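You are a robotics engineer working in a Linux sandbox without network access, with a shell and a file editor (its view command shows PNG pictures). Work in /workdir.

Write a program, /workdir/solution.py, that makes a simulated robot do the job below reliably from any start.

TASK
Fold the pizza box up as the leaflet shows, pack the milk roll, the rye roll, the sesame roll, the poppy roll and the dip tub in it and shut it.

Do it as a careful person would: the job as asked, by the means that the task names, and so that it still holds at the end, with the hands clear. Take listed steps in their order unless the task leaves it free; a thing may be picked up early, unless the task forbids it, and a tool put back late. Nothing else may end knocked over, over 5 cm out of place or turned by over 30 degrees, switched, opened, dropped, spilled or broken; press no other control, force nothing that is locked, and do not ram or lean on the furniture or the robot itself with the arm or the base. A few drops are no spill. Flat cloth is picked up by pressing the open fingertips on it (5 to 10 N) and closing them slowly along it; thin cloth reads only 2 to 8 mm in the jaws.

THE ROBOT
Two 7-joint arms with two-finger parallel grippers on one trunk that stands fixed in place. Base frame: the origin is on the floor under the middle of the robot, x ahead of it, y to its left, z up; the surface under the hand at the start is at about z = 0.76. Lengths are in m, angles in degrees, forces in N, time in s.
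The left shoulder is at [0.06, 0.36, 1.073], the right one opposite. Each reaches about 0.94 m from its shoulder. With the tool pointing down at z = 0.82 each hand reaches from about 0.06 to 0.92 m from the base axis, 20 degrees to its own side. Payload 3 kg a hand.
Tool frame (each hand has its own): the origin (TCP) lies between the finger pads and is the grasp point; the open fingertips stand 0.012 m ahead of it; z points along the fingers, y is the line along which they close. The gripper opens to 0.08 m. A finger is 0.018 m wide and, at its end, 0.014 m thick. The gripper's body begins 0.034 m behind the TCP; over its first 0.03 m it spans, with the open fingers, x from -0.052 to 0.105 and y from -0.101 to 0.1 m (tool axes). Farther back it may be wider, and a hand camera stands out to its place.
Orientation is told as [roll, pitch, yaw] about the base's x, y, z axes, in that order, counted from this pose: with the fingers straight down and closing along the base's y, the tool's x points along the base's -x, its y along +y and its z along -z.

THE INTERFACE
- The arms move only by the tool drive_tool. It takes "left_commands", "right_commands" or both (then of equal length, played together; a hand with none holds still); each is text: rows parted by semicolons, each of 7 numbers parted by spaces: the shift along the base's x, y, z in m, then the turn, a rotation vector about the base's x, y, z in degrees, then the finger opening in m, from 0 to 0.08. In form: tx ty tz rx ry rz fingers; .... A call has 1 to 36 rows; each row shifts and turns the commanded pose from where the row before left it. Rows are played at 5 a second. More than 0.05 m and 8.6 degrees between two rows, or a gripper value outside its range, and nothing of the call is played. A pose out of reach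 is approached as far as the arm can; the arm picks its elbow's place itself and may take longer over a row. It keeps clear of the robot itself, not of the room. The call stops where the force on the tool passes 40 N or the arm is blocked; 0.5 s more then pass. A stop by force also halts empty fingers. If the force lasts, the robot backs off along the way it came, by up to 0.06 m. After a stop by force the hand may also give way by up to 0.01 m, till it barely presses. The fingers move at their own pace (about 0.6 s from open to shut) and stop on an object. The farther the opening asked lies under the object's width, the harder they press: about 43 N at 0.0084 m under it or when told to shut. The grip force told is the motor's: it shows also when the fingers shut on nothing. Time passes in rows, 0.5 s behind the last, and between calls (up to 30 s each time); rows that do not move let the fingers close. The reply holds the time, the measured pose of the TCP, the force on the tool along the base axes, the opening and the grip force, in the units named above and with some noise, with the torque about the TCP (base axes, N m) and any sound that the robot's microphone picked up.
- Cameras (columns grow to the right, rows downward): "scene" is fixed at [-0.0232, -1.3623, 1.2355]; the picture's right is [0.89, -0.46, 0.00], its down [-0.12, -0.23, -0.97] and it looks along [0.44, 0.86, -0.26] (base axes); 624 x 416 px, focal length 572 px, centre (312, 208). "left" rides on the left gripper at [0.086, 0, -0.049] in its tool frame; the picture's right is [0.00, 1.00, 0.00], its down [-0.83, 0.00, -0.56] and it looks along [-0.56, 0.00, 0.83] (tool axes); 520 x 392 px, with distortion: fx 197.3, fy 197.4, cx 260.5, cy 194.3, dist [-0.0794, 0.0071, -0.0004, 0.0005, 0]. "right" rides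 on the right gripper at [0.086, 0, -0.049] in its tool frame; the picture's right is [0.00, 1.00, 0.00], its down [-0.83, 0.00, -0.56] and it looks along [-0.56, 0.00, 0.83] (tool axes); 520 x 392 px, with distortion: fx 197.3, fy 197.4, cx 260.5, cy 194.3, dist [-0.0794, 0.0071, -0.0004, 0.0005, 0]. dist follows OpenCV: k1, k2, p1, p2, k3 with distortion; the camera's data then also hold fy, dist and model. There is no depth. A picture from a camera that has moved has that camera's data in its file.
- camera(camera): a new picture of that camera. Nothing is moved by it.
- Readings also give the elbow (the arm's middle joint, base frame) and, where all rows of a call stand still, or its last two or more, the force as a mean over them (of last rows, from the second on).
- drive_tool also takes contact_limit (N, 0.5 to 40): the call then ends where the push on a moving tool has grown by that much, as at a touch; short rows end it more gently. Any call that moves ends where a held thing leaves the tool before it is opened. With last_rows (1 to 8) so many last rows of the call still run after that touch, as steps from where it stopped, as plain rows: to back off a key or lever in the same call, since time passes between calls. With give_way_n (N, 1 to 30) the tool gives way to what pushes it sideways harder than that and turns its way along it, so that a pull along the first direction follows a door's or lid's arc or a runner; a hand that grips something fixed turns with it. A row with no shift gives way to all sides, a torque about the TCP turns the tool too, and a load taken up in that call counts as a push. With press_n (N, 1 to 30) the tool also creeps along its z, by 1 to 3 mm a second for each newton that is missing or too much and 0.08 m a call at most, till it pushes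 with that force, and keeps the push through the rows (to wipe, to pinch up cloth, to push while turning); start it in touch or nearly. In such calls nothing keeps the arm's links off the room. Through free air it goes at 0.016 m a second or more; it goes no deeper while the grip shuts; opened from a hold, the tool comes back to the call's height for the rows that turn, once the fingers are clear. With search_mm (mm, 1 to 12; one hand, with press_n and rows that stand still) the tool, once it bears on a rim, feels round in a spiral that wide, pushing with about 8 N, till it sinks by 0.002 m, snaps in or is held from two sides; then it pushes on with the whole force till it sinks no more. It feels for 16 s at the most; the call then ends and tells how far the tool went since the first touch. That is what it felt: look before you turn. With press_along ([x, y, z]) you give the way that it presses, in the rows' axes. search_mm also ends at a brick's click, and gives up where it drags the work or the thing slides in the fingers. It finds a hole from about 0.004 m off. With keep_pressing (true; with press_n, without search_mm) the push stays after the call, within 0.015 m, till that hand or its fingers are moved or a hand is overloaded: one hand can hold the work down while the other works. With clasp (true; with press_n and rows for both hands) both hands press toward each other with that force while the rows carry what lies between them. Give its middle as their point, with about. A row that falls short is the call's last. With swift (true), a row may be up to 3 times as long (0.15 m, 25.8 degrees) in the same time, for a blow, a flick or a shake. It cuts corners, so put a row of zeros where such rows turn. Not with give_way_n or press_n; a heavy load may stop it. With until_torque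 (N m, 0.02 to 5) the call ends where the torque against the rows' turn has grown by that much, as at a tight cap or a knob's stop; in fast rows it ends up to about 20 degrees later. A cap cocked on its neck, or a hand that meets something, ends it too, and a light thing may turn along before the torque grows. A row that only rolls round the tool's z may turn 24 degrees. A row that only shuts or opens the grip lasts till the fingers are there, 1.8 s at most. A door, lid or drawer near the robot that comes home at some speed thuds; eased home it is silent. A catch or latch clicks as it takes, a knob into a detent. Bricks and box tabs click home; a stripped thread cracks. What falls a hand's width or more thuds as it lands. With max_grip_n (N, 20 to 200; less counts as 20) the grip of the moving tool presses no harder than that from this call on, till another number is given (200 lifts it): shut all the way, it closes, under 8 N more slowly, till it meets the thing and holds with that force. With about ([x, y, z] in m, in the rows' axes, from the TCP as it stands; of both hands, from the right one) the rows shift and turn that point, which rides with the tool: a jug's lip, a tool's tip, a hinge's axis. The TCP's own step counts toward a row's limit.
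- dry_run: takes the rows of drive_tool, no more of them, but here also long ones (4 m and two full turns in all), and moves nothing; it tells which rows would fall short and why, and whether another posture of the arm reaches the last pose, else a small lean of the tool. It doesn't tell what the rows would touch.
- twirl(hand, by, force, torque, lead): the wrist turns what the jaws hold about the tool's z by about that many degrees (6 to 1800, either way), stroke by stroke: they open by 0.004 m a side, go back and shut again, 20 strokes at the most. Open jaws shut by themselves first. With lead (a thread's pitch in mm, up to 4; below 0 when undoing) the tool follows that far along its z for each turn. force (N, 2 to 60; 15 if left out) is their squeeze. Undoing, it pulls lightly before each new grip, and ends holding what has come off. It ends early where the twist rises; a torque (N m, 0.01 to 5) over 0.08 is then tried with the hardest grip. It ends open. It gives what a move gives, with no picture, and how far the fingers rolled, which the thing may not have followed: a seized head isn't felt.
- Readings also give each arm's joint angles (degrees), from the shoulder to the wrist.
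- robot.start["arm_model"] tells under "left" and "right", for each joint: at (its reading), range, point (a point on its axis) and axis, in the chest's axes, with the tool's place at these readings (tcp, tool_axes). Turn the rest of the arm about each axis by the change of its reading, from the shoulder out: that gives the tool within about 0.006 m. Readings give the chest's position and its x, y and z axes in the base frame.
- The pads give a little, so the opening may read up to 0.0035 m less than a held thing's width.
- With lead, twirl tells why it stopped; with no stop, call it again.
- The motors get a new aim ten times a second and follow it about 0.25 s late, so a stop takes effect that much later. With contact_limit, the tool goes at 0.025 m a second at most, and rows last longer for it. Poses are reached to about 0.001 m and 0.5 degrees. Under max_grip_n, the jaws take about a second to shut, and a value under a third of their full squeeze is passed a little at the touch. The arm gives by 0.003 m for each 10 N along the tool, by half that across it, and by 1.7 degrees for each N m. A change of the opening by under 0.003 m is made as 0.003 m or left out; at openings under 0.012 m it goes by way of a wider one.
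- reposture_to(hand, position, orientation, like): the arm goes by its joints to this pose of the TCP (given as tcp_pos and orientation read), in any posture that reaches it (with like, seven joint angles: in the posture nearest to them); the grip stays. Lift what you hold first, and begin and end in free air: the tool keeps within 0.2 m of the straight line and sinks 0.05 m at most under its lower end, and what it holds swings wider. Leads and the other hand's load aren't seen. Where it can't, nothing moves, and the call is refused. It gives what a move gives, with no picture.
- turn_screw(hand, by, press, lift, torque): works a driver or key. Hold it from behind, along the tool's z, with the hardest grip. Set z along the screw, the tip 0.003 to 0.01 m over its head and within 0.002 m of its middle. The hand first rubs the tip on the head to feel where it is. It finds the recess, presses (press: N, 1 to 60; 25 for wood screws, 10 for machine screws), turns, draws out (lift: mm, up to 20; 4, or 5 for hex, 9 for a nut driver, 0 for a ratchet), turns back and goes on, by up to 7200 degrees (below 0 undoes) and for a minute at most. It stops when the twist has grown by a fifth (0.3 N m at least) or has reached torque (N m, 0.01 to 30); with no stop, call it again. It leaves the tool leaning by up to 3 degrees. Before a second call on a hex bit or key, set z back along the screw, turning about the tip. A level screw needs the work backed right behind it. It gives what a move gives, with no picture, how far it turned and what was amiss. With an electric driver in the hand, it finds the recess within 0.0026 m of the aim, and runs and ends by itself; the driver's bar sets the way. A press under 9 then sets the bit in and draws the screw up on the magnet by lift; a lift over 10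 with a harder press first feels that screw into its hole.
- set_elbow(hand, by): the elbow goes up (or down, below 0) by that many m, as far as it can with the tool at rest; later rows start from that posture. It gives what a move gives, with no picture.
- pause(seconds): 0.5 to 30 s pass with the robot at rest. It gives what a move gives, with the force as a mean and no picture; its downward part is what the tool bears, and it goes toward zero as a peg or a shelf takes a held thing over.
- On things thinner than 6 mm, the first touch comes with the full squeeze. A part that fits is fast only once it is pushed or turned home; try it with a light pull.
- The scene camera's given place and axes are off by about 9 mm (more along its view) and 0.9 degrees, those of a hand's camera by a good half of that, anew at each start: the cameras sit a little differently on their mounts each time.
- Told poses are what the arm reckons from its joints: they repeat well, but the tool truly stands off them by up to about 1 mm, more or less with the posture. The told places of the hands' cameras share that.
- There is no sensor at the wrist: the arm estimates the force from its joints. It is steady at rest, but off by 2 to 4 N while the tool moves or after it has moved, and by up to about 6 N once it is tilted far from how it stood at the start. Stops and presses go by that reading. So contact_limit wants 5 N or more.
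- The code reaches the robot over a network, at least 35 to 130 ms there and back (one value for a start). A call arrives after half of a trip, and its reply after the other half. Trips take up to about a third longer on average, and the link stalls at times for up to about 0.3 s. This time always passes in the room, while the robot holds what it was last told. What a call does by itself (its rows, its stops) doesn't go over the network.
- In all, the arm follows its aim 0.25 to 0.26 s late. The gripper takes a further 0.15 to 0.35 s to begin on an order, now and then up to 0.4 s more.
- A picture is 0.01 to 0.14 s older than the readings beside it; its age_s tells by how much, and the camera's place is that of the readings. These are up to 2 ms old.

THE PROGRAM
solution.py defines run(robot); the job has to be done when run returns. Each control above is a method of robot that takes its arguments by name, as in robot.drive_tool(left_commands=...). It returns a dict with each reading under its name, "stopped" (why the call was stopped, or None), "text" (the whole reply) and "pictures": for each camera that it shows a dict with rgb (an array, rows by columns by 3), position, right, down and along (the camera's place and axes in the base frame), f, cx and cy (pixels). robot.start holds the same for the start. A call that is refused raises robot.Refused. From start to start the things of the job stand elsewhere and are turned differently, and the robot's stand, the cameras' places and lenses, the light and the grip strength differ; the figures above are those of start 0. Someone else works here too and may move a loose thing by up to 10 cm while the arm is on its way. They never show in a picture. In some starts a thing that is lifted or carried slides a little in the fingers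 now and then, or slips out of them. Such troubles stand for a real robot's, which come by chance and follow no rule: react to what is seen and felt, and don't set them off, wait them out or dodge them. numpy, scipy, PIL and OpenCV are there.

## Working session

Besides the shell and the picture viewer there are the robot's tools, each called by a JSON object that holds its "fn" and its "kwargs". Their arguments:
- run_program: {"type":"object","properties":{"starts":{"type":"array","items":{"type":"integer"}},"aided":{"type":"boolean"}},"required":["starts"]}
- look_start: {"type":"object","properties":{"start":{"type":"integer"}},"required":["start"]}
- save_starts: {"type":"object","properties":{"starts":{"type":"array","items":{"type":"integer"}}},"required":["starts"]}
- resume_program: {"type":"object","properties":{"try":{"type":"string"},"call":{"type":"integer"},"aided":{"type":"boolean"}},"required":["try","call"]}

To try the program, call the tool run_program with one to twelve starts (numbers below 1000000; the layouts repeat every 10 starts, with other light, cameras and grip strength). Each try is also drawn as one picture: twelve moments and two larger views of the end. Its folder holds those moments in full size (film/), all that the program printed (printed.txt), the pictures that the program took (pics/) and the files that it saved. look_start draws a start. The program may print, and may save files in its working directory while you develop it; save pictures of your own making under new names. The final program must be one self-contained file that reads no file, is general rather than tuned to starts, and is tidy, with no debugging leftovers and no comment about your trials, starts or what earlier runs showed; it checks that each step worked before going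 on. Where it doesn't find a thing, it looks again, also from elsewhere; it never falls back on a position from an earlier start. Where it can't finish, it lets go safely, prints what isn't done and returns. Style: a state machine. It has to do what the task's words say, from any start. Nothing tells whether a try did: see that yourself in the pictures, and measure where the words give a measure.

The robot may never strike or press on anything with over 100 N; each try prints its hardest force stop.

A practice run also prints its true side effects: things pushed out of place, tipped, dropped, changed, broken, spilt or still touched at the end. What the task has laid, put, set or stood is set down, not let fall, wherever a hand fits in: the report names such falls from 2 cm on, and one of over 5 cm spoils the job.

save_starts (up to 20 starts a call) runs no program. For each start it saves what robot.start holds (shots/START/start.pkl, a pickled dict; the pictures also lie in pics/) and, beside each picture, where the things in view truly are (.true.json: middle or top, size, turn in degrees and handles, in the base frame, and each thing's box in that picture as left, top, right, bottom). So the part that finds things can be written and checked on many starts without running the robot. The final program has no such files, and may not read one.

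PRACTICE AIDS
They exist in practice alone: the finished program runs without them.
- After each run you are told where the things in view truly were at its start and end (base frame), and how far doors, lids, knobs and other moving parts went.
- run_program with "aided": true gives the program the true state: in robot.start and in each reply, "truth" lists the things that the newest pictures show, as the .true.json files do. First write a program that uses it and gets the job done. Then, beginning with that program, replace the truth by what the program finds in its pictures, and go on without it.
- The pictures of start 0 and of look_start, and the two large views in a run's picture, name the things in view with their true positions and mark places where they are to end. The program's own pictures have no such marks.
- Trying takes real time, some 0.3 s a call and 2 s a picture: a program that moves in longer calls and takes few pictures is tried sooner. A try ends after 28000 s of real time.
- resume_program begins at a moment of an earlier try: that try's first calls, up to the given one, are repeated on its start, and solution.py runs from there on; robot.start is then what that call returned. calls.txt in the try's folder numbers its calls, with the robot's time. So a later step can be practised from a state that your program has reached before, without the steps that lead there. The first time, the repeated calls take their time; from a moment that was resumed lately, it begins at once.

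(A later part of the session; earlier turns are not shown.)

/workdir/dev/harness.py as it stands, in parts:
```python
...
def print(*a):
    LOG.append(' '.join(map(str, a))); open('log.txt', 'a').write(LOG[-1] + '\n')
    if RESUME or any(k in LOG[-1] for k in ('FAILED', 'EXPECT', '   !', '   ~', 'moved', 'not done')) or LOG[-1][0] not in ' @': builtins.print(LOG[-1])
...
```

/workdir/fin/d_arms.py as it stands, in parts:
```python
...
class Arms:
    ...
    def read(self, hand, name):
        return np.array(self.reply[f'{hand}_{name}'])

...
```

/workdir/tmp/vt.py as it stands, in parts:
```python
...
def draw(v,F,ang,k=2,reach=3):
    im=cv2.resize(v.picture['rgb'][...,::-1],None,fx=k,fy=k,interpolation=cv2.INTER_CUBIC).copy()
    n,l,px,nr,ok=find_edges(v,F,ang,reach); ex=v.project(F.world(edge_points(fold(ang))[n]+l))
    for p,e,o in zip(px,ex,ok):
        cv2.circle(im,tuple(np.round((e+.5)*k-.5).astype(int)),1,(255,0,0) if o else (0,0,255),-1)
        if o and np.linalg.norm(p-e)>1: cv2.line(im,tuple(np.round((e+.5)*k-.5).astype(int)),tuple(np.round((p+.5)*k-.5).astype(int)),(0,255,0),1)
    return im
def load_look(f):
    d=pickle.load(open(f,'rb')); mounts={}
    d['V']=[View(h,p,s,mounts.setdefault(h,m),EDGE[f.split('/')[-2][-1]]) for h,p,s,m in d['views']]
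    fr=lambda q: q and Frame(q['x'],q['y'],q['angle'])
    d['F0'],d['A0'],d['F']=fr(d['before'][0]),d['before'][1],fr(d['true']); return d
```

```bash
cd /workdir; cat fin/f_lid.py fin/g_pack.py fin/h_shut.py
```

```text
    # ------------------------------------------------------------ the lid's creases

    def stand_aside(self, hand):
        side = SIDE_OF[hand]
        self.arms.over(hand, BASE.pose((0.5, self.box.y - 0.38 * side, 0.26), 90 * side, width=0.08), 0.2)

    def grip_side(self, hand):
        """Pinches a side: the left hand the near one, the right hand the far one, leaning clear of the lid."""
        arms = self.arms
        if hand in arms.grips:
            return
        if hand == RIGHT:
            grip = self.box.pose((HALF_X, 0.045, 0.031), 90, lean_y=25, width=0.03)
        else:
            grip = self.box.pose((-HALF_X, 0.045, 0.022), -90, width=0.03)
        self.stand_aside(LEFT if hand == RIGHT else RIGHT)
        arms.repose(hand, grip.raised(0.13), LEANING_OUT if hand == RIGHT else None)
        arms.go(hand, grip)
        arms.pinch(hand)

    def carry(self, hand, goal):
        """Slides the box by the pinched side. It turns while it is farthest from the robot."""
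        arms, box, grip = self.arms, self.box, self.arms.aim[hand]

        def at(share):
            way = box.toward(goal, min(1, 1.5 * share) if goal.x > box.x else max(0, 1.5 * share - 0.5))
            return grip.carried(box, Frame(way.x, way.y, box.toward(goal, share).angle))

        rows = 3 + int(max(abs(goal.angle - box.angle) / 4, np.linalg.norm(goal.origin - box.origin) / 0.012))
        arms.go(hand, *[at(share).raised(0.0005) for share in np.linspace(0, 1, rows)], at(1))
        self.box = goal

    def lid_place(self, x, angle=-90):
        return Frame(x, min(-0.15, self.goods_y - 0.19), angle)

    def wing_grip(self, side, back, angle, width=0.0, out=0.0):
        panels = fold({'back wall': back, ('wing', side): angle})
        wing = panels['wing', side]
        return pinch(self.box, wing.at(0.033, side * WING_AT), wing.u, panels['lid'].u, width, out)

    def back_wall(self):
        """Turns the lid toward the robot, out over the table's edge, and lifts it by a wing till the back wall stands."""
        arms = self.arms
        self.grip_side(RIGHT)
        self.carry(RIGHT, self.lid_place(min(self.edge + 0.24, 0.65)))
        self.look(LEFT)
        self.creases, start = ['back wall'], self.bend('back wall')

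        def at(back, *grip):
            return self.wing_grip(NEAR, back, *grip)

        arms.repose(LEFT, at(start, 25, 0.045, 0.04).raised(0.17), AT_FLAT_WING)
        arms.go(LEFT, at(start, 25, 0.045, 0.04).raised(-0.008))
        arms.go(LEFT, at(start, 25, 0.045).raised(-0.008), step=0.01)
        arms.pinch(LEFT, at(start, 25))
        arms.go(LEFT, *[at(back, 18) for back in np.linspace(start, 92, 20)])
        arms.check_grip(LEFT)
        arms.go(LEFT, *[at(back, 8) for back in np.linspace(92, LID_REST, 10)])
        arms.let_go(LEFT, 0.04, 0.07)
        self.bends['back wall'] = LID_REST
        return self.flap

    def flap(self):
        """Creases the lid's flap, but only so far that its spring will hold the lid shut."""
        arms, back, start = self.arms, self.bend('back wall'), self.bend('flap')
        box = self.lid_place(0.67, -105)

        def at(angle, width=0.0, out=0.0):
            flap = fold({'back wall': back, 'flap': angle})['flap']
            return pinch(box, flap.at(0.036, 0.064), cos(65) * flap.u + sin(65) * flap.v,
                         sin(65) * flap.u - cos(65) * flap.v, width, out)

        if RIGHT not in arms.grips:
            self.grip_side(RIGHT)
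            arms.repose(LEFT, at(start, 0.07, 0.11).raised(0.1), AT_FLAT_WING)
        arms.go(LEFT, at(start, 0.07, 0.11))
        self.carry(RIGHT, box)
        arms.go(LEFT, at(start, 0.07), step=0.02)
        arms.pinch(LEFT)
        arms.go(LEFT, *[at(angle) for angle in np.linspace(start, 100, 15)])
        arms.check_grip(LEFT)
        arms.go(LEFT, *[at(angle) for angle in np.linspace(100, 50, 8)])
        arms.let_go(LEFT, 0.03, 0.11)
        self.bends['flap'] = 50
        return self.wings

    def lid_between_hands(self):
        """Lays the box so that both hands can get at the wings."""
        arms = self.arms
        self.grip_side(RIGHT)
        self.carry(RIGHT, self.lid_place(max(0.6, self.edge + 0.115)))
        arms.let_go(RIGHT, 0.03, 0.1)
        arms.go(RIGHT, arms.aim[RIGHT].moved(vec(0, -0.15, 0.08)))

    def wings(self):
        """Pinches both wings and turns them up, one after the other, so that the hands pass each other."""
        arms, back, low = self.arms, self.bend('back wall'), 44
        start = min(low, np.mean([self.bend(name) for name in WINGS]))
        far_off = [RIGHT] if RIGHT in arms.grips else HANDS
        self.lid_between_hands()

        def at(hand, angle, *grip):
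            return self.wing_grip(SIDE_OF[hand], back, angle, *grip)

        def both(angle, *grip):
            return {hand: at(hand, angle, *grip) for hand in HANDS}

        for hand in far_off:
            arms.repose(hand, at(hand, start, 0.07, 0.07).raised(0.08), AT_WING[hand])
        arms.move([both(start, 0.07, 0.06)])
        arms.move([both(start, 0.07)], step=0.02)
        for hand in HANDS:
            arms.pinch(hand)
        for hand in HANDS:
            arms.go(hand, *[at(hand, angle) for angle in np.linspace(start, 102, 16)])
            arms.check_grip(hand)
            arms.go(hand, *[at(hand, angle) for angle in np.linspace(102, low, 9)])
        arms.move([both(low, 0.03)] * 3 + [both(low, 0.03, 0.05)])
        arms.grips.clear()
        self.bends.update(dict.fromkeys(WINGS, low))
        return self.square_wings

    def square_wings(self):
        """Squeezes both wings flat onto the lid like pliers, so that they spring back to square."""
        arms, panels, wide = self.arms, fold({'back wall': self.bend('back wall')}), 0.036
        start = min(self.bend(name) for name in WINGS)
        if abs(self.box.angle + 90) > 8:
            self.lid_between_hands()

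        def both(slope, out, up, width=wide, on=0.014):
            """The point `on` behind the upper fingertip lies `out` from and `up` over each wing's hinge."""
            poses = {}
            for hand, side in SIDE_OF.items():
                wing = panels['wing', side]
                back, across = cos(slope) * wing.u + sin(slope) * wing.n, cos(slope) * wing.n - sin(slope) * wing.u
                tips = wing.at(out, side * WING_AT, up) - across * (width / 2 + on)
                poses[hand] = pinch(self.box, tips, back, panels['lid'].u, width, TIP)
            return poses

        def edge(angle, gap=0.0):
            return both(70, 0.045 * cos(angle) + CARD / 2 + gap, 0.045 * sin(angle) - np.interp(angle, (50, 90), (0.016, 0.012)))

        def face(angle, slope):
            return both(slope, 0.034 * cos(angle) + CARD / 2, 0.034 * sin(angle))

        def jaws(out, width, middle=0.01):
            return both(0, out, middle + width / 2, width, 0.0)

        clear = both(70, 0.08, 0.12, on=0.0)
        arms.move([clear])
        for hand in HANDS:
            arms.repose(hand, clear[hand], AT_WING[hand])
        arms.move([both(70, 0.06, 0.06), edge(start, 0.012)] + [edge(angle) for angle in np.linspace(start, 90, 7)]
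                  + [face(96, 70)] + [face(102, slope) for slope in np.linspace(70, 0, 11)])
        arms.move([jaws(-0.011, wide, 0.006), jaws(-0.016, wide)] + [jaws(-0.016, 0.024)] * 3
                  + [jaws(out, 0.024) for out in (-0.022, -0.028, -0.034, -0.04)] + [jaws(-0.04, 0.0)] * 4)
        squeezed = [arms.read(hand, 'gripper_width') for hand in HANDS]
        arms.move([jaws(-0.04, 0.07)] * 3 + [jaws(-0.04, 0.07, 0.026)] * 2
                  + [jaws(0.025, 0.07, 0.026), both(30, 0.06, 0.06, on=0.0), clear], step=0.02)
        if not all(0.004 < width < 0.012 for width in squeezed):
            raise Failed('a wing has slipped past the fingers')
        self.bends.update(dict.fromkeys(WINGS, 93))
        return self.turn_back

    def turn_back(self):
        """Turns the box's front to the goods, with the lid over the table again, and checks the lid's creases."""
        arms = self.arms
        if self.box.angle < -98:
            self.lid_between_hands()
        self.look(*HANDS)
        self.grip_side(LEFT)
        self.carry(LEFT, Frame(max(self.edge + 0.115, 0.5), min(-0.12, self.goods_y - 0.19), 0))
        arms.let_go(LEFT, 0.03, 0.08)
        self.creases = ['back wall', 'flap'] + WINGS
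        self.look(*HANDS)
        wings = min(self.bend(name) for name in WINGS)
        for state, angle, least in ((self.back_wall, self.bend('back wall'), 12), (self.flap, self.bend('flap'), 25),
                                    (self.wings, wings, 35), (self.square_wings, wings, 84)):
            if angle < least:
                return state
        self.folded = True
        return self.find_good

    # ------------------------------------------------------------ packing

    def spot(self, name):
        x, y, yaw = SPOTS[name]
        return Good(*self.box.world((x, y, 0))[:2], self.box.angle + yaw, CARD)

    def sight(self, pose, reach):
        """Looks from a pose, notes the goods within a reach of it, and tells whether the next good is among them."""
        view = self.view_from(LEFT, pose)
        low, high = (np.clip(pose.p[:2] + way * reach, (self.edge, -1), (self.edge + 0.36, 1)) for way in (-1, 1))
        found = self.detect(view, low, high)
        self.goods.update({name: good for name, good in found.items() if name not in self.packed})
        return self.good in found

    def detect(self, view, low, high):
        return Sorter(view).goods(low, high, self.box if self.folded else None, self.goods)

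    def sight_box(self):
        return self.sight(self.box.pose((0, -0.025, 0.125), -90, width=0.08), 0.13)

    def lies_well(self):
        """Whether the good lies at its spot, clear of where the wings and the flap come down."""
        x, y, _ = self.box.local(self.goods[self.good].origin)
        return np.hypot(*(vec(x, y) - SPOTS[self.good][:2])) < 0.011 and abs(x) < 0.063 and y < 0.06

    def find_good(self):
        """Chooses the next good. If its place is not known, looks for it in the box and over the table."""
        self.good = next((name for name in GOODS if name not in self.packed), None)
        if self.good is None:
            return self.raise_lid
        self.arms.go(LEFT, self.arms.above(LEFT, 0.12))
        posts = [BASE.pose((self.edge + x, self.goods_y + y, 0.2), 0, width=JAWS)
                 for x, y in ((0.14, 0.05), (0.25, 0.0), (0.2, 0.2), (0.1, -0.05), (0.27, -0.15))]
        if self.good in self.goods or self.sight_box() or any(self.sight(post, 0.22) for post in posts):
            return self.grasp
        raise Failed(f'the {self.good} is not seen')

    def grasp_yaw(self):
        """The yaw that meets two flat sides of the good and leaves the hand most room."""
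        good = self.goods[self.good]
        others = [other.origin for name, other in self.goods.items() if name != self.good]
        yaws = np.arange(-180, 46, 15) if self.good == TUB else good.angle % 90 + np.arange(-270, 1, 90)

        def merit(yaw):
            hand = Frame(good.x, good.y, yaw)
            fingers = hand.world([(x, y, 0) for x in (-0.009, 0.009) for y in (-0.052, -0.034, 0.034, 0.052)])
            body = hand.world([(0.055, 0, 0), (-0.11, 0, 0)] + [(x, y, 0) for x in (-0.025, 0.025) for y in (-0.1, 0.1)])
            room = [0.012, self.edge + 0.335 - body[:, 0].max()]
            room += [np.linalg.norm(fingers - other, axis=1).min() - 0.029 for other in others]
            walls = np.abs(np.abs(self.box.local(fingers)[:, :2] / (HALF_X, HALF_Y)).max(1) - 1) * HALF_X
            return min(*room, walls.min() - 0.008) - 2e-5 * abs(yaw + 45)

        return max((yaw for yaw in yaws if -200 < yaw < 70), key=merit)

    def grasp(self):
        """Comes down over the good in stages, looking again at each, and shuts the fingers till they feel it."""
        arms, yaw = self.arms, 0.0

        def over(height):
            return BASE.pose((*self.goods[self.good].origin[:2], height), yaw, width=JAWS)

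        def lost():
            del self.goods[self.good]
            return self.find_good

        if not (self.sight_box() if self.goods[self.good].floor == CARD else self.sight(over(0.12), 0.13)):
            return lost()
        if self.lies_well():
            self.packed.append(self.good)
            return self.find_good
        before, yaw = self.goods[self.good], self.grasp_yaw()
        arms.go(LEFT, over(0.075))
        seen = self.sight(over(0.075 if before.floor == CARD else 0.05), 0.13)
        if not seen or np.linalg.norm(self.goods[self.good].origin - before.origin) > 0.006:
            arms.go(LEFT, arms.above(LEFT, 0.075))
            return self.grasp
        arms.go(LEFT, over(arms.aim[LEFT].p[2] - TABLE_Z - TIP), over(self.goods[self.good].floor + 0.011), step=0.012)
        for width in GRIPS:
            arms.wait(LEFT, width)
            if arms.squeeze(LEFT, 4) > 0.65:
                self.in_hand = True
                return self.stow
            arms.wait(LEFT, JAWS)
        raise Failed(f'the fingers do not feel the {self.good}')

    def set_down(self, place):
        """Carries the good just over the walls and sets it down."""
        arms, width = self.arms, self.arms.aim[LEFT].width
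        yaw = wrap(2 * place.angle, -120) / 2

        def at(height, opening=width):
            return BASE.pose((place.x, place.y, height), yaw, width=opening)

        arms.go(LEFT, arms.above(LEFT, 0.05), step=0.015)
        self.peek('lifted')
        arms.go(LEFT, arms.above(LEFT, 0.08), at(0.08), step=0.025)
        self.peek('carried')
        arms.go(LEFT, at(place.floor + 0.0115), step=0.012)
        self.in_hand = False
        arms.go(LEFT, *[at(place.floor + 0.0115, 0.058)] * 3, at(0.075, 0.058), step=0.015)

    def stow(self):
        """Sets the good down at its spot; the next look at it tells whether it lies there."""
        self.set_down(self.spot(self.good))
        self.goods[self.good] = self.spot(self.good)
        return self.grasp

    # ------------------------------------------------------------ shutting

    def at_front(self, y, z, width=0.0, lean=35):
        """The left fingers, slanting down onto a point before the box."""
        return self.box.pose((0, y, z), -90, lean_y=lean, width=width, on=(-0.009, 0, 0))

    def astride(self, angle):
        """The right hand with one finger on the lid and the other behind the back wall."""
        y = -0.0985 + ASTRIDE * cos(40)
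        z = WALL + 0.0006 + (CARD / 2 + (y + HALF_Y) * cos(angle)) / sin(angle)
        return self.box.pose((0, y, z), 0, lean_y=-40, width=ASTRIDE, on=(0, ASTRIDE / 2, 0))

    def raise_lid(self):
        """The right hand pushes the back wall upright and the lid over, while the left one keeps the box from sliding."""
        arms = self.arms
        self.creases = ['back wall', 'lid']
        self.look(*HANDS)
        box, start = self.box, self.bend('back wall')

        def push(back, angle, u, lean=45, yaw=90):
            lid = fold({'back wall': back, 'lid': angle})['lid']
            tips = lid.at(u) - BASE.pose(lid.origin, yaw, lean_y=-lean).axes[:, 1] * (ASTRIDE / 2 + 0.007)
            return against(box, lid, tips, yaw, lean_y=-lean, width=ASTRIDE)

        def at_hinge(back, width=0.0):
            hinge = fold({'back wall': back})['lid'].origin
            return box.pose(hinge + (0, -0.002, 0.001), 0, lean_y=-40, width=width, on=(0, -width / 2, 0))

        if self.bend('lid') < 25:
            path = [push(back, 0, 0.172) for back in np.linspace(start, 88, 14)] + [push(88, 0, u) for u in np.linspace(0.16, 0.06, 8)]
            path += [push(90.5, angle, 0.058, lean) for angle, lean in np.linspace((0, 45), (46, 40), 12)]
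            path += [push(90.5, 46, 0.058, 40, yaw) for yaw in np.linspace(90, 0, 13)]
            behind = path[0].moved(box.way(0, -0.06, -0.01))
        else:
            path = [at_hinge(back) for back in np.linspace(start - 6, 90, 14)]
            for width in np.linspace(0.01, ASTRIDE, 5):
                path += [path[-1].opened(width), at_hinge(90, width)]
            behind = path[0].moved(box.way(0, -0.03, 0.02))
        arms.repose(RIGHT, box.pose((0, box.local(behind.p)[1], 0.22), behind.yaw - box.angle))
        arms.move([{LEFT: self.at_front(0.13, 0.14, 0.07), RIGHT: behind.moved(box.way(0, -0.01, 0.06))},
                   {LEFT: self.at_front(0.11, 0.048, 0.07), RIGHT: behind}])
        arms.move([{LEFT: self.at_front(0.098, 0.048, 0.07), RIGHT: behind.toward(path[0], 0.8)}], step=0.01)
        arms.go(RIGHT, *path, self.astride(50))
        arms.go(LEFT, self.at_front(0.15, 0.06, 0.07))
        self.bends.update({'back wall': 90, 'lid': 50})
        return self.tuck_flap

    def tuck_flap(self):
        """The left fingers' side pushes the flap's edge in; the right hand lowers the lid till the edge slips behind the wall."""
        arms = self.arms
        _, y, z = fold({**self.bends, 'lid': AJAR})['flap'].at(0.0455)
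        arms.go(LEFT, self.at_front(0.16, 0.14, lean=0))
        arms.go(RIGHT, self.astride(55), self.astride(AJAR), step=0.002)
        self.peek('ajar')
        arms.go(LEFT, self.at_front(y + 0.02, z - 0.01, lean=0))
        arms.go(LEFT, self.at_front(y + 0.0065, z - 0.014, lean=0), self.at_front(0.0835, 0.0595, lean=0), step=0.005)
        self.peek('flap in')
        arms.go(RIGHT, self.astride(88), step=0.001)
        self.peek('down')
        arms.go(LEFT, self.at_front(0.096, 0.062, lean=0), self.at_front(0.096, 0.1, lean=0), step=0.01)
        self.bends.update({'lid': 86, 'flap': 40})
        view = self.view_from(LEFT, self.box.pose((0, 0.03, 0.14), -90))
        self.peek('out')
        before_wall = self.box.world([(x, 0.116, 0.06) for x in np.linspace(-0.05, 0.05, 11)])
        flap_is_outside = np.median(tints(view.sample(view.rgb, view.project(before_wall)[None]))[..., 0]) > 0.3
        return self.tuck_flap if flap_is_outside else self.press_lid

    def press_lid(self):
        """Presses the lid down flush, takes both hands away and looks whether it stays shut."""
        arms = self.arms

        def on_top(height):
            return self.box.pose((0, 0.06, height), -90, lean_y=10)

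        arms.go(LEFT, on_top(0.115))
        arms.go(LEFT, on_top(0.056), on_top(0.056), step=0.005)
        self.peek('pressed')
        arms.go(LEFT, on_top(0.1), step=0.01)
        arms.go(RIGHT, arms.aim[RIGHT].moved(self.box.way(0, -0.03, 0.04)))
        self.bends.update({'back wall': 88, 'lid': 92, 'flap': 88})
        self.look(*HANDS)
        if self.bend('back wall') + self.bend('lid') < 174:
            self.bends['flap'] = 35
            raise Failed('the lid stands open')
        return None

    def peek(self, tag):
        pass


def run(robot):
    job = Job(robot)
    job.work(job.survey)
```

```bash
cd /workdir; cat fin/c_see.py
```

```text
# ---------------------------------------------------------------- seeing

def robot_spheres(readings):
    """Spheres (x, y, z, radius) that cover both hands and forearms."""
    spheres = []
    for hand in HANDS:
        tcp, half = vec(*readings[hand + '_tcp_pos']), readings[hand + '_gripper_width'] / 2
        axes = Rotation.from_euler('xyz', readings[hand + '_orientation'], degrees=True).as_matrix() @ TOOL_DOWN
        parts = [((0, y, -0.062), 0.036) for y in np.linspace(-0.085, 0.085, 9)]
        parts += [((0, side * (half + y), z), r) for side in (-1, 1)
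                  for y, z, r in ((0.006, 0.004, 0.017), (0.009, -0.01, 0.018), (0.013, -0.026, 0.021))]
        parts += [((0, 0, z), 0.055) for z in (-0.11, -0.15, -0.2)] + [((0.088, 0, -0.062), 0.03)]
        spheres += [(*(tcp + axes @ at), radius) for at, radius in parts]
        wrist, elbow = tcp - 0.21 * axes[:, 2], vec(*readings[hand + '_elbow'])
        spheres += [(*(wrist + share * (elbow - wrist)), 0.085) for share in np.linspace(0.15, 1, 7)]
    return np.array(spheres)


def tints(rgb):
    """Warmth (red over blue), redness (red over green) and lightness, as logarithms."""
    red, green, blue = np.moveaxis(np.log(rgb), -1, 0)
    return np.stack([red - blue, red - green, red], -1)


class View:
    """A hand camera's picture, with the table's colour as white. `mount` corrects the camera's told place."""

    def __init__(self, hand, picture, spheres, mount, table_edge):
        self.hand, self.picture, self.mount, self.table_edge = hand, picture, mount, table_edge
        self.told = np.array([picture['right'], picture['down'], picture['along']], float)
        self.rgb = picture['rgb'].astype(np.float32) + 4
        self.spheres = spheres[np.linalg.norm(spheres[:, :3] - picture['position'], axis=1) > spheres[:, 3] + 0.01]
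        top = self.rgb[:len(self.rgb) * 2 // 3].reshape(-1, 3)
        self.rgb /= np.median(top[top[:, 2] >= np.percentile(top[:, 2], 88)], 0)

    def eye(self, mount=None):
        mount = self.mount if mount is None else mount
        return self.picture['position'] + mount[:3] @ self.told, Rotation.from_rotvec(mount[3:]).as_matrix().T @ self.told

    def project(self, points, mount=None):
        place, axes = self.eye(mount)
        seen, lens = (points - place) @ axes.T, self.picture
        x, y = (seen[..., i] / np.maximum(seen[..., 2], 1e-3) for i in (0, 1))
        k1, k2, p1, p2, k3 = lens.get('dist', (0, 0, 0, 0, 0))
        r2 = np.minimum(x * x + y * y, 4.0)
        gain = 1 + r2 * (k1 + r2 * (k2 + r2 * k3))
        x, y = (x * gain + 2 * p1 * x * y + p2 * (r2 + 2 * x * x) * (r2 < 4),
                y * gain + 2 * p2 * x * y + p1 * (r2 + 2 * y * y) * (r2 < 4))
        return np.stack([lens['f'] * x + lens['cx'], lens.get('fy', lens['f']) * y + lens['cy']], -1)

    def shows(self, points, margin=6):
        """Whether the points lie in the picture and are not hidden by the robot."""
        place, axes = self.eye()
        pixels, (rows, columns) = self.project(points), self.rgb.shape[:2]
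        inside = (pixels > margin).all(-1) & (pixels < vec(columns, rows) - margin).all(-1)
        rays, centres = unit(points - place), self.spheres[:, :3] - place
        along = rays @ centres.T
        hidden = (along > 0) & ((centres ** 2).sum(1) - along ** 2 < self.spheres[:, 3] ** 2)
        return inside & (rays @ axes[2] > 0.4) & ~hidden.any(-1)

    def has_table_behind(self, points):
        """Only there can card be told from what lies behind it: the floor has nearly its colour."""
        place = self.eye()[0]
        behind = place + (points - place) * (place[2] - TABLE_Z) / np.maximum(place[2] - points[:, 2:], 1e-3)
        return (behind[:, 0] > self.table_edge + 0.008) & (np.linalg.norm(behind - points, axis=1) < 0.4)

    @staticmethod
    def sample(image, pixels):
        flat = pixels.reshape(-1, pixels.shape[-2], 2).astype(np.float32)
        values = cv2.remap(image, flat[..., 0], flat[..., 1], cv2.INTER_LINEAR, borderMode=cv2.BORDER_REPLICATE)
        return values.reshape(pixels.shape[:-1] + image.shape[2:])


def silhouette(view, frame, angles):
    """The edge samples that outline the box in a view: their numbers, places and outward directions (box frame)."""
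    panels, eye = fold(angles), frame.local(view.eye()[0])
    points = edge_points(panels)
    flat = np.vstack([np.outer(rows[:, 2], panels[name].u) + np.outer(rows[:, 3], panels[name].v)
                      for name, rows in EDGES.items()])
    normals = np.array([panels[name].n for name in EDGES])[EDGE_OWNERS]
    out = unit(np.cross(points - eye, np.cross(flat, normals)))
    out *= np.where((out * flat).sum(1) < 0, -1, 1)[:, None]
    lips = out * (CARD / 2 * np.abs((out * normals).sum(1)))[:, None]
    free = view.shows(frame.world(points)) & view.has_table_behind(frame.world(points))
    for step in (0.0008, 0.005):
        for panel in panels.values():
            free &= ~panel.crosses(eye, points + lips + step * out)
    return np.flatnonzero(free), lips[free], out[free], points[free]


def find_edges(view, frame, angles, reach):
    """Where card meets table near the box's outline: sample numbers, lips, pixels, normals, and which were found."""
    numbers, lips, out, points = silhouette(view, frame, angles)
    if not len(numbers):
        return numbers, lips, np.zeros((0, 2)), np.zeros((0, 2)), np.zeros(0, bool)
    along = np.cross(out, unit(points - frame.local(view.eye()[0])))
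    pixels = view.project(frame.world(points + lips))
    tangents = unit(view.project(frame.world(points + lips + 0.001 * along)) - pixels)
    normals = tangents[:, ::-1] * (1, -1)
    normals *= np.sign(((view.project(frame.world(points + lips + 0.001 * out)) - pixels) * normals).sum(1))[:, None]
    steps = np.arange(-reach - 3, reach + 3.1, 0.5)
    line = pixels[:, None] + steps[:, None] * normals[:, None]
    rgb = np.mean([view.sample(view.rgb, line + side * tangents[:, None]) for side in (-1.2, 0, 1.2)], 0)
    card = rgb[..., 0] - rgb[..., 2]
    inner = sum(card[:, i:i - 12] for i in range(4)) / 4
    outer = sum(card[:, i:len(steps) - 12 + i] for i in range(9, 13)) / 4
    drop = np.where((outer < 0.55 * inner) & (tints(rgb)[:, 2:-10, 0] > 0.3), inner - outer, 0)
    best, each = np.argmax(drop * (1 - 0.3 * np.abs(steps[6:-6]) / reach), 1), np.arange(len(numbers))
    high, low = inner[each, best], outer[each, best]
    window = card[each[:, None], best[:, None] + np.arange(13)]
    share = np.clip((window - low[:, None]) / np.maximum(high - low, 0.01)[:, None], 0, 1)
    offset = steps[best] + 0.5 * (share.sum(1) - 0.5)
    return numbers, lips, pixels + offset[:, None] * normals, normals, drop[each, best] > 0.08


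def fit_box(views, frame, angles, creases=(), calibrate=(), reaches=(9, 5, 3)):
    """Fits the box's place and these creases (and the cameras' mounts) to the outline in the views."""
    mounts = {view.hand: view.mount for view in views if view.hand in calibrate}
    prior = np.concatenate([[frame.x, frame.y, frame.angle], [angles.get(name, 0.0) for name in creases], *mounts.values()])
    spread = np.concatenate([[0.02, 0.02, 8], [15] * len(creases), *[[0.005] * 3 + [0.01] * 3] * len(mounts)])

    def unpack(z):
        values = prior + spread * z
        return (Frame(*values[:3]), {**angles, **dict(zip(creases, values[3:]))},
                dict(zip(mounts, values[3 + len(creases):].reshape(-1, 6))))

    def misfit(z):
        place, bends, trial = unpack(z)
        points = edge_points(fold(bends))
        errors = [((view.project(place.world(points[numbers] + lips), trial.get(view.hand)) - pixels) * normals).sum(1)[found]
                  for view, (numbers, lips, pixels, normals, found) in zip(views, edges)]
        return np.concatenate([*errors, z])

    z = np.zeros(len(prior))
    for reach in reaches:
        edges = [find_edges(view, *unpack(z)[:2], reach) for view in views]
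        z = least_squares(misfit, z, loss='cauchy', f_scale=reach / 5, max_nfev=20).x
        for hand, mount in unpack(z)[2].items():
            mounts[hand][:] = mount
    return unpack(z)[:2]


def agreement(views, frame, angles, names=EDGES):
    """How many outline samples of these panels the views confirm, and how many they could."""
    wanted = [i for i, name in enumerate(EDGES) if name in names]
    confirmed = total = 0
    for view in views:
        numbers, lips, pixels, _, found = find_edges(view, frame, angles, 3)
        expected = view.project(frame.world(edge_points(fold(angles))[numbers] + lips))
        mine = np.isin(EDGE_OWNERS[numbers], wanted)
        confirmed += (mine & found & (np.linalg.norm(pixels - expected, axis=1) < 2)).sum()
        total += mine.sum()
    return confirmed, total


def agrees(views, frame, angles, share, names=EDGES):
    confirmed, total = agreement(views, frame, angles, names)
    return confirmed >= share * total - 4


def measure_box(views, frame, angles, creases):
    """Fits the box, and sweeps each of these creases in case it stands far from where it should."""
    fitted, bends = fit_box(views, frame, angles, creases)
    angles = dict(angles)

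    def merit(name, angle):
        confirmed, total = agreement(views, fitted, {**bends, name: angle})
        return confirmed - 0.3 * total

    for name in creases:
        best = max(np.arange(-36, 125, 4), key=lambda angle: merit(name, angle))
        if merit(name, best) > merit(name, bends[name]) + 8:
            angles[name] = best
            fitted, bends = fit_box(views, fitted, angles, creases)
    return fitted, bends


def search_box(views, frame, angles, shift, swing):
    """The place within `shift` and `swing` of a frame where the box's outline parts card from table best."""
    grid = np.arange(-shift, shift + 1e-6, 0.012)
    places = np.stack(np.meshgrid(frame.x + grid, frame.y + grid, [TABLE_Z]), -1).reshape(-1, 1, 3).astype(np.float32)
    turns = frame.angle + np.arange(-swing, swing + 1e-6, 4.0)
    scores = np.zeros((len(turns), len(places)))
    for view in views:
        bright = view.rgb[..., 0] > 0.45 * np.percentile(view.rgb[..., 0], 80)
        warm = tints(view.rgb)[..., 0] > 0.3
        colour = cv2.GaussianBlur(bright * np.where(warm, 1, -1).astype(np.float32), (0, 0), 2)
        colour[[0, -1]], colour[:, [0, -1]] = 0, 0
        if any(angles.values()):
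            _, _, out, points = silhouette(view, frame, angles)
        else:
            points, out = flat_outline()
        keep = slice(0, None, max(1, len(points) // 60))
        for i, angle in enumerate(turns if len(points) else ()):
            inner, outer = (view.sample(colour, view.project(places + (points + step * out)[keep] @ turn((0, 0, 1), angle).T))
                            for step in (-0.012, 0.012))
            scores[i] += np.minimum(inner, -outer).sum(1)
    i, k = np.unravel_index(scores.argmax(), scores.shape)
    return Frame(float(places[k, 0, 0]), float(places[k, 0, 1]), wrap(turns[i]))


def flat_outline():
    panels = fold({})
    points = edge_points(panels)
    out = np.vstack([np.outer(rows[:, 2], panels[name].u) + np.outer(rows[:, 3], panels[name].v) for name, rows in EDGES.items()])
    free = ~np.any([panel.covers(points + 0.012 * out) for panel in panels.values()], 0)
    return points[free], out[free]


def find_table_edge(views, box):
    """The x of the table's near edge: the step from dark floor to bright top."""
    xs, found = np.arange(0.2, box.x, 0.001), []
    for view in views:
        for y in box.y + np.arange(-0.35, 0.2, 0.02):
            points = np.column_stack([xs, np.full((len(xs), 2), (y, TABLE_Z))])
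            blue, shown = view.sample(view.rgb, view.project(points))[:, 2], view.shows(points)
            rise = (blue[12:] - blue[:-12]) * (blue[12:] > 2.2 * blue[:-12]) * shown[12:] * shown[:-12]
            i = rise.argmax()
            if rise[i] > 0.35:
                found.append(xs[i + np.argmax(blue[i:] > blue[i] + rise[i] / 2)])
    if len(found) < 10 or np.median(np.abs(found - np.median(found))) > 0.005:
        raise Failed("the table's edge is not seen")
    return float(np.median(found))


TUB = 'dip tub'
ROLLS = {'milk roll': (0.66, 0.17, -0.1), 'rye roll': (0.95, 0.4, -0.7),
         'sesame roll': (1.04, 0.36, -0.28), 'poppy roll': (0.96, 0.27, -0.23)}
GOODS = (*ROLLS, TUB)
BOARD, PIXEL = 0.008, 0.002


class Good(Frame):
    """Where a roll or the tub lies, and the height of what it lies on."""

    def __init__(self, x, y, angle, floor):
        super().__init__(x, y, angle)
        self.floor = floor


def circle(radius, height=0.0, count=36):
    turns = np.arange(count) * 360 / count
    return np.column_stack([radius * cos(turns), radius * sin(turns), np.full(count, height)])


def cushion():
    """Points on a roll: a flattened ball, squarish from above."""
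    round_, up = np.meshgrid(np.arange(0, 360, 6), np.arange(-80, 81, 10))
    wide, tall = ((np.abs(cos(angle)) ** power + np.abs(sin(angle)) ** power) ** (-1 / power)
                  for angle, power in ((round_, 3.3), (up, 2.7)))
    radius = 0.0253 * wide * tall * cos(up)
    return np.stack([radius * cos(round_), radius * sin(round_), 0.012 + 0.0138 * tall * sin(up)], -1).reshape(-1, 3)


class Sorter:
    """Finds the goods in a view. A roll is warmer than all that lies round it; the tub has a white label in a red rim."""

    def __init__(self, view):
        self.view, self.eye = view, view.eye()[0]
        self.tint = cv2.GaussianBlur(tints(view.rgb), (0, 0), 0.8)
        self.warm = cv2.medianBlur(self.tint[..., 0] + 0.25 * self.tint[..., 2], 5)
        self.pale = -self.tint[..., 1]

    def colour(self, points):
        return np.median(self.view.sample(self.tint, self.view.project(points)[None])[0], 0)

    def fit(self, is_tub, good):
        """The place near a guess where the outline of a roll or of the tub's label follows an edge best, and how well."""
        view, eye = self.view, self.eye
        level, surface = (self.pale, circle(0.0212, 0.0256, 60)) if is_tub else (self.warm, cushion())
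        ray = good.world((0, 0, good.floor + 0.015)) - eye
        pixel, across = np.linalg.norm(ray) / view.picture['f'], unit(np.cross(ray, (1, 0, 0)))
        out = circle(1, count=48)[:, :2] @ np.array([across, np.cross(unit(ray), across)])
        for step, swings in ((0.0018, np.arange(0, 90, 15)), (0.0005, np.arange(-12, 13, 4))):
            grid, gap, fits = step * np.arange(-4, 5), max(step, 1.4 * pixel), []
            shifts = np.stack(np.meshgrid(grid, grid, [0]), -1).reshape(-1, 1, 3)
            for angle in good.angle + swings:
                points = Frame(good.x, good.y, angle).world(surface + (0, 0, good.floor))
                rim = points[((points - eye) @ out.T / ((points - eye) @ ray)[:, None]).argmax(0)]
                inner, outer = (view.sample(level, view.project(rim + shifts + side * gap * out)) for side in (-1, 1))
                drops = (inner - outer)[:, view.shows(rim, 2)]
                scores = np.tanh(drops / 0.25).sum(1)
                i = scores.argmax()
                fits.append((scores[i], np.tanh(drops[i] / 0.06).sum() / len(out),
                             Good(*(good.origin + shifts[i, 0])[:2], angle, good.floor)))
            _, quality, good = max(fits, key=lambda fit: fit[0])
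        return good, quality

    def find(self, is_tub, low, high, box):
        """The rolls, or the tubs, between two corners, each with its colour."""
        view = self.view
        axes = (np.arange(a - 0.036, b + 0.036, PIXEL) for a, b in zip(low, high))
        points = np.stack(np.meshgrid(*axes, TABLE_Z + 0.024), -1)[:, :, 0]
        plan = view.sample(self.pale if is_tub else self.warm, view.project(points))
        inner, outer = (0.012, 0.024) if is_tub else (0.018, 0.036)
        merit = np.tanh((np.percentile(around(plan, inner), 25, 0) - around(plan, outer)) / 0.1).mean(0)
        merit *= around(view.shows(points, 2).astype(np.float32), 0.024).mean(0) > 0.8
        merit *= (points[..., :2] >= low).all(-1) & (points[..., :2] <= high).all(-1) & (unit(self.eye - points)[..., 2] > 0.55)
        merit = cv2.GaussianBlur(merit, (0, 0), 0.7) + 0.01 * cv2.distanceTransform(np.uint8(merit > 0.8), cv2.DIST_L2, 3)
        while merit.max() > 0.8:
            point = points.reshape(-1, 3)[merit.argmax()]
            merit[np.linalg.norm(points - point, axis=-1) < 0.036] = 0
            in_box = box is not None and (np.abs(box.local(point)[:2]) < (HALF_X, HALF_Y)).all()
            floor = CARD if in_box else BOARD if self.colour(point + circle(0.036, -0.008))[0] > 0.3 else 0.0
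            good, quality = self.fit(is_tub, Good(*point[:2], 0, floor))
            if quality > 0.6:
                yield good, self.colour(good.world(np.vstack([circle(r, floor + 0.022) for r in (0.006, 0.012, 0.017)])))

    def goods(self, low, high, box, known):
        """The goods between two corners by name. Rolls are told apart by their colour and by where they were last seen."""
        rolls = list(self.find(False, low, high, box))
        costs = np.zeros((len(ROLLS), len(rolls)))
        for i, (name, colour) in enumerate(ROLLS.items()):
            for k, (roll, seen) in enumerate(rolls):
                misfit = np.linalg.norm((seen - colour) / (0.1, 0.04, 0.2))
                stayed = name in known and np.linalg.norm(known[name].origin - roll.origin) < 0.02
                escaped = name in known and known[name].floor == CARD != roll.floor
                costs[i, k] = 0 if escaped else min(0, misfit - 4 - 3 * stayed)
        found = {GOODS[i]: rolls[k][0] for i, k in zip(*linear_sum_assignment(costs)) if costs[i, k] < 0}
        found.update([(TUB, tub) for tub, seen in self.find(True, low, high, box) if seen[0] < 0.4][:1])
        return found


def around(plan, radius):
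    """For each pixel of a plan, its values on a circle round it."""
    shifts = (np.float32([[1, 0, x], [0, 1, y]]) for x, y, _ in circle(radius / PIXEL, count=18))
    return np.array([cv2.warpAffine(plan, shift, plan.shape[1::-1]) for shift in shifts])
```

```bash
cd /workdir; cat dev/harness.py; cat mk.py; ls runs | tail -20; cat runs/073*/log.txt | tail -60
```

```text
# ================================================================ development harness
import pickle, base64, time, traceback
TRUE_NAMES = {'right side': ('side', NEAR), 'left side': ('side', FAR), 'right lid wing': ('wing', NEAR), 'left lid wing': ('wing', FAR), 'lid flap': 'flap',
              'right front ear': ('ear', NEAR, FRONT), 'right back ear': ('ear', NEAR, BACK), 'left front ear': ('ear', FAR, FRONT), 'left back ear': ('ear', FAR, BACK)}
PIV = {'right side': (-.0915, 0), 'left side': (.0915, 0), 'front wall': (0, .0965), 'back wall': (0, -.0965)}
def short(k):
    return ''.join(w[0] for w in k.split()) if isinstance(k, str) and ' ' in k else k if isinstance(k, str) else k[0][0] + 'nf'[k[1] > 0] + ('BF'[k[2] > 0] if len(k) > 2 else '')
def true_box(T):
    T = {k.replace('pizza box ', ''): t for k, t in T.items()}
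    bends = {TRUE_NAMES.get(k, k): t['now'] for k, t in T.items() if 'now' in t}
    t = T.get('pizza box')
    if not t: return None, bends
    th = wrap(t['yaw'] - 180)
    A = np.array([(0, 0)] + [PIV[k] for k in PIV if k in T], float); B = np.array([t['centre'][:2]] + [T[k]['pivot'][:2] for k in PIV if k in T]); a, c = A - A.mean(0), B - B.mean(0)
    if len(A) > 2: th = 0.4 * th + 0.6 * np.degrees(np.arctan2((a[:, 0] * c[:, 1] - a[:, 1] * c[:, 0]).sum(), (a * c).sum()))
    return Frame(*(B.mean(0) - turn((0, 0, 1), th)[:2, :2] @ A.mean(0)), th), bends
class Spy:
    def __init__(s, robot): s.r, s.T, s.n, s.start, s.Refused = robot, {}, CALL0, robot.start, robot.Refused; s.felt = []; s.hand = LEFT
    def __getattr__(s, name):
        def call(**kw):
            try: r = getattr(s.r, name)(**kw); s.n += 1
            except s.Refused as e: print('   ! refused', s.n, s.job.state, name, kw.get('hand'), str(e)[:100], [s.job.arms.reply[h + '_joint angles'] for h in HANDS]); raise
            if name == 'camera': s.T.update({t['name']: t for t in r.get('truth', [])})
            else: s.T = {}
            if name == 'pause': s.felt.append('%.1f/%.1f' % (r[s.hand + '_gripper_width'] * 1000, r[s.hand + '_finger_force']))
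            if r.get('stopped'): print('   -' if 'left the tool' in r['stopped'] and s.job.state in ('grasp', 'exp') else '   !', s.n, s.job.state, r['stopped'][:90])
            for l in r['text'].split('\n'):
                if 'out of reach' in l: print('   !', s.n, l[:200])
                if l.startswith('heard') and 'click' not in l: print('   ~', s.n, l[:80])
            return r
        return call
_squeeze = Arms.squeeze
def squeeze(self, hand, readings=2):
    self.robot.felt = []; self.robot.hand = hand; r = _squeeze(self, hand, readings)
    print('   feel %.1f %.1f/%.1f' % (self.aim[hand].width * 1000, self.read(hand, 'gripper_width') * 1000, self.read(hand, 'finger_force')), *self.robot.felt, '= %.2f' % r); return r
Arms.squeeze = squeeze
class Dev(Job):
    def view(self, hand):
        v = Job.view(self, hand)
        if SAVE and hand == LEFT and self.state in ('survey_goods', 'find_good', 'grasp', 'stow', 'tuck_flap'):
            pickle.dump({'view': (v.hand, v.picture, v.spheres, v.mount.copy()), 'true': {k: t for k, t in self.robot.T.items() if k in GOODS}, 'box': self.box and vars(self.box), 'edge': self.edge, 'state': self.state, 'good': self.good, 'packed': list(self.packed), 'hand': (self.arms.aim[LEFT].p, self.arms.aim[LEFT].yaw)}, open('goods%03d.pkl' % self.robot.n, 'wb'))
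        return v
    def calibrate(self, hand, views): self.logged(lambda: Job.calibrate(self, hand, views), views, [], True)
    def locate(self, views): self.logged(lambda: Job.locate(self, views), views, self.creases)
    def logged(self, call, views, creases, calibrate=False):
        before = (self.box, dict(self.bends)); error = None
        try: call()
        except Failed as e: error = e
        F, bends = true_box(self.robot.T); ag = '%d/%d' % agreement(views, self.box, self.bends)
        if SAVE: pickle.dump({'views': [(v.hand, v.picture, v.spheres, v.mount.copy()) for v in views], 'before': (vars(before[0]), before[1]), 'creases': list(creases), 'true': F and vars(F), 'bends': bends, 'state': self.state}, open('look%03d.pkl' % self.robot.n, 'wb'))
        if F:
            e = F.local(self.box.origin) * 1000
            print('   look %d (%.3f %.3f %.1f) err %.1f %.1f %.1f %s |' % (self.robot.n, F.x, F.y, F.angle, e[0], e[1], self.box.angle - F.angle, ag), ' '.join('%s %.0f/%s' % (short(k), self.bends.get(k, 0), '%.0f' % bends[k] if k in bends else '?') for k in creases))
            if CHEAT == 1 and not calibrate: self.box = F; self.bends.update(bends); error = None
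        else: print('   look %d (%.3f %.3f %.1f) %s |' % (self.robot.n, self.box.x, self.box.y, self.box.angle, ag), ' '.join('%s %.0f' % (short(k), self.bends.get(k, 0)) for k in creases))
        if error: raise error
    def detect(self, view, low, high):
        R = Job.detect(self, view, low, high); found = R.get(self.good)
        t = self.robot.T.get(self.good); true = t and Good(*t['centre'][:2], t['yaw'], round(t['foot_top_z'][0] - TABLE_Z, 4))
        if true and self.good in self.goods and self.state == 'grasp' and np.linalg.norm(true.origin - self.goods[self.good].origin) > 0.02: print('   moved', self.good, np.round((true.origin - self.goods[self.good].origin)[:2] * 1000), true.floor, 'hand z', round(self.arms.aim[LEFT].p[2] - 0.772, 3))
        if true: print('   see', self.robot.n, self.good, found and '%s yaw %.0f floor %.3f/%.3f' % (np.round((found.origin - true.origin)[:2] * 1000), wrap(4 * (found.angle - true.angle)) / 4, found.floor, true.floor), 'lies %s tilt %.0f' % (np.round((self.box.local(true.origin)[:2] - SPOTS[self.good][:2]) * 1000), t['tilt']) if abs(self.box.local(true.origin)[1]) < .09 else '')
        else: print('   see', self.robot.n, self.good, bool(found), len(R))
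        return R
    def peek(self, tag, cameras=('scene', LEFT)):
        if not VERBOSE: return
        if self.state == 'stow':
            self.view(LEFT); t = self.robot.T.get(self.good); a = self.arms.aim[LEFT]
            return print('   peek', self.robot.n, tag, t and np.round(a.axes.T @ (t['centre'] - a.p) * 1000), t and t['tilt'], self.arms.read(LEFT, 'gripper_width'), self.arms.read(LEFT, 'finger_force'))
        for c in cameras: self.robot.camera(camera=c)
        F, b = true_box(self.robot.T); print('   peek', self.robot.n, tag, F and np.round(self.box.local(F.origin)[:2] * 1000), F and round(F.angle - self.box.angle, 1), ' '.join('%s %.0f' % (short(k), b[k]) for k in (['back wall', 'lid', 'flap'] + WINGS if self.locked else self.creases) if k in b), np.round(self.arms.read(LEFT, 'contact_force')), np.round(self.arms.read(RIGHT, 'contact_force')))
    def step(self, state):
        self.state = state.__name__
        pickle.dump({'state': self.state, 'job': {k: v for k, v in vars(self).items() if k not in ('robot', 'arms', 'box', 'goods')}, 'goods': {k: (g.x, g.y, g.angle, g.floor) for k, g in self.goods.items()}, 'grips': self.arms.grips, 'box': self.box and (self.box.x, self.box.y, self.box.angle),
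                     'aim': {h: (p.p, p.lean, p.yaw, p.width) for h, p in self.arms.aim.items()}, 'holds': self.arms.holds, 'reply': {k: v for k, v in self.arms.reply.items() if k not in ('pictures', 'truth')}}, open('state%03d.pkl' % self.robot.n, 'wb'))
        print('@%d %s' % (self.robot.n, self.state))
        if self.state == STOP: return None
        if VERBOSE and self.state in ('flap', 'square_wings', 'turn_back'): self.peek('enter', ['scene'])
        try: return state()
        except Failed as e:
            if RETRY: raise
            print('   FAILED', e); return None
import builtins
LOG = []
def print(*a):
    LOG.append(' '.join(map(str, a))); open('log.txt', 'a').write(LOG[-1] + '\n')
    if RESUME or any(k in LOG[-1] for k in ('FAILED', 'EXPECT', '   !', '   ~', 'moved', 'not done')) or LOG[-1][0] not in ' @': builtins.print(LOG[-1])
def run(robot):
    spy = Spy(robot)
    if RESUME:
        S = pickle.loads(base64.b64decode(RESUME)); spy.start = S['reply']; job = Dev(spy); vars(job).update(S['job']); job.box = S['box'] and Frame(*S['box'])
        job.arms.aim = {h: Pose(*p) for h, p in S['aim'].items()}; job.arms.holds = S['holds']; job.arms.grips = S.get('grips', set()); job.goods = {k: Good(*g) for k, g in S.get('goods', {}).items()}; state = getattr(job, S['state'])
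    else: job = Dev(spy); state = job.survey
    spy.job = job
    if 'exp' in globals(): job.state = 'exp'; return exp(job)
    if TRACE:
        play = job.arms.play
        def traced(hands, path):
            done = 0
            if len(path) < 12: return play(hands, path)
            for i in range(0, len(path), TRACE):
                done += play(hands, path[i:i + TRACE])
                if job.arms.reply['stopped']: break
                job.peek('%s %d/%d w %.4f %.4f' % (''.join(h[0] for h in hands), done, len(path), *[job.arms.read(h, 'gripper_width') for h in HANDS]), ('scene', hands[0]))
            return done
        job.arms.play = traced
    job.work(state)
"""mk.py [final] [RESUME=run@call] [STOP=state] [CHEAT=1] [SAVE=1] [VERBOSE=0] [RETRY=1]"""
import sys, glob, base64, subprocess
src = ''.join(open(f).read() for f in sorted(glob.glob('/workdir/fin/*.py')))
if 'final' not in sys.argv:
    o = dict(RESUME='', STOP='', CHEAT='0', SAVE='1', VERBOSE='1', RETRY='0', TRACE='0', EXP=''); o.update(a.split('=') for a in sys.argv[1:]); call = 0; blob = ''
    if o['RESUME']:
        run, call = o['RESUME'].split('@'); call = int(call)
        f = glob.glob('/workdir/runs/%s*/**/state%03d.pkl' % (run, call), recursive=True)[0]; blob = base64.b64encode(open(f, 'rb').read()).decode(); print('resume', f)
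    src += '\n\nRESUME = %r\nCALL0 = %d\nSTOP = %r\n' % (blob, call, o['STOP']) + ''.join('%s = %s\n' % (k, o[k]) for k in ('CHEAT', 'SAVE', 'VERBOSE', 'RETRY', 'TRACE')) + open('/workdir/dev/harness.py').read()
if 'final' not in sys.argv and o['EXP']: src += open('/workdir/tmp/%s.py' % o['EXP']).read()
open('/workdir/solution.py', 'w').write(src)
subprocess.run([sys.executable, '-c', 'import solution'], cwd='/workdir')
059_start6
060_start6
061_start6
062_start6
063_start6
064_start6
065_start6
066_start6
067_start6
068_start6
069_start0
069_start3
069_start7
070_start9
071_start1
071_start2
071_start4
071_start5
072_start4
073_start4
@97 back_ears
   look 108 (0.530 -0.284 0.2) err 0.6 0.1 0.1 333/361 | sn 89/? sf 90/?
   feel 18.6 18.5/0.1 18.5/0.6 18.5/0.5 18.5/0.2 = 0.35
back_ears: an ear has slipped past the fingers
   look 130 (0.528 -0.286 -0.9) err 0.6 -0.2 0.2 316/337 | sn 89/? sf 86/? efB 32/94 enB -34/-30
@130 back_ears
   feel 18.6 18.9/0.6 18.9/0.2 18.9/0.2 18.9/0.0 = 0.10
back_ears: an ear has slipped past the fingers
   look 152 (0.529 -0.287 -0.9) err 0.6 0.2 0.0 313/335 | sn 89/? sf 87/? efB 33/96 enB -35/-30
@152 back_ears
   feel 18.6 18.1/0.6 18.1/0.4 18.1/1.3 18.1/0.3 = 0.80
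back_ears: an ear has slipped past the fingers
   look 174 (0.529 -0.288 -1.1) err 0.7 0.3 0.1 312/335 | sn 89/? sf 87/? efB 34/96 enB -35/-30
@174 back_ears
   feel 18.6 18.9/1.3 18.9/0.5 18.9/0.1 18.9/0.1 = 0.10
back_ears: an ear has slipped past the fingers
Not done: folding the box, packing the milk roll, packing the rye roll, packing the sesame roll, packing the poppy roll, packing the dip tub, shutting the box
```

```bash
cd /workdir; ls runs/073_start4 runs/073_start4/pics; cat tmp/vt.py; cat cat.py
```

```text
runs/073_start4:
calls.txt
film
film.png
log.txt
look108.pkl
look130.pkl
look152.pkl
look174.pkl
pics
printed.txt
solution.py
state097.pkl
state130.pkl
state152.pkl
state174.pkl

runs/073_start4/pics:
122_right.json
122_right.png
134_left.json
134_left.png
135_right.json
135_right.png
159_left.json
159_left.png
160_right.json
160_right.png
184_left.json
184_left.png
185_right.json
185_right.png
208_left.json
208_left.png
209_right.json
209_right.png
import glob, pickle, json, time, sys
exec(''.join(open(f).read() for f in sorted(glob.glob('/workdir/fin/[a-c]*.py'))))
EDGE={'0':.4,'1':.4,'2':.35,'3':.4,'4':.4,'5':.5,'6':.35,'7':.4,'8':.4,'9':.5}
def start_views(i):
    s=pickle.load(open(f'/workdir/shots/{i}/start.pkl','rb')); sp=robot_spheres(s)
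    T={}
    for c in ('scene','left','right'): T.update({t['name']:t for t in json.load(open(f'/workdir/shots/{i}/pics/000_{c}.true.json'))['things']})
    return [View(h,s['pictures'][h],sp,np.zeros(6),0) for h in HANDS],T
def draw(v,F,ang,k=2,reach=3):
    im=cv2.resize(v.picture['rgb'][...,::-1],None,fx=k,fy=k,interpolation=cv2.INTER_CUBIC).copy()
    n,l,px,nr,ok=find_edges(v,F,ang,reach); ex=v.project(F.world(edge_points(fold(ang))[n]+l))
    for p,e,o in zip(px,ex,ok):
        cv2.circle(im,tuple(np.round((e+.5)*k-.5).astype(int)),1,(255,0,0) if o else (0,0,255),-1)
        if o and np.linalg.norm(p-e)>1: cv2.line(im,tuple(np.round((e+.5)*k-.5).astype(int)),tuple(np.round((p+.5)*k-.5).astype(int)),(0,255,0),1)
    return im
def load_look(f):
    d=pickle.load(open(f,'rb')); mounts={}
    d['V']=[View(h,p,s,mounts.setdefault(h,m),EDGE[f.split('/')[-2][-1]]) for h,p,s,m in d['views']]
    fr=lambda q: q and Frame(q['x'],q['y'],q['angle'])
    d['F0'],d['A0'],d['F']=fr(d['before'][0]),d['before'][1],fr(d['true']); return d
import sys,glob,cv2,numpy as np
# cat.py RUN name[:x0,y0,x1,y1] ... -> tmp/v.png
d=sorted(glob.glob('/workdir/runs/%s*'%sys.argv[1]))[-1]; ims=[]
for a in sys.argv[2:]:
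    n,*c=a.split(':'); f=(glob.glob(d+'/pics/'+n+'*.png')+glob.glob(d+'/'+n+'*.png'))[0]; im=cv2.imread(f)
    if c: x0,y0,x1,y1=map(int,c[0].split(',')); im=im[y0:y1,x0:x1]
    ims.append(cv2.resize(im,None,fx=392/im.shape[0],fy=392/im.shape[0],interpolation=cv2.INTER_CUBIC)[:392])
rows=[np.hstack(ims[i:i+3]) for i in range(0,len(ims),3)]; W=max(r.shape[1] for r in rows)
cv2.imwrite('/workdir/tmp/v.png',np.vstack([np.pad(r,((0,0),(0,W-r.shape[1]),(0,0))) for r in rows]))
```

```bash
cd /workdir; cat > tmp/v10.py <<'E'
exec(open('/workdir/tmp/vt.py').read())
d=load_look('/workdir/runs/073_start4/look130.pkl')
A={**d['A0'],**d['bends']}
print(A)
ims=[draw(v,d['F'],A) for v in d['V']]
cv2.imwrite('/workdir/tmp/v.png',np.vstack(ims))
E
python tmp/v10.py
```

```text
{('side', 1): np.float64(89.88540595059295), 'back wall': 0.9, ('side', -1): np.float64(89.0614460813484), ('ear', -1, 1): -26.6, ('ear', -1, -1): -30.3, ('ear', 1, 1): -32.3, ('ear', 1, -1): 93.7, 'wall top': 0.4, 'front wall': -0.0, 'inner wall': 0.0, 'lid': -1.2}
```

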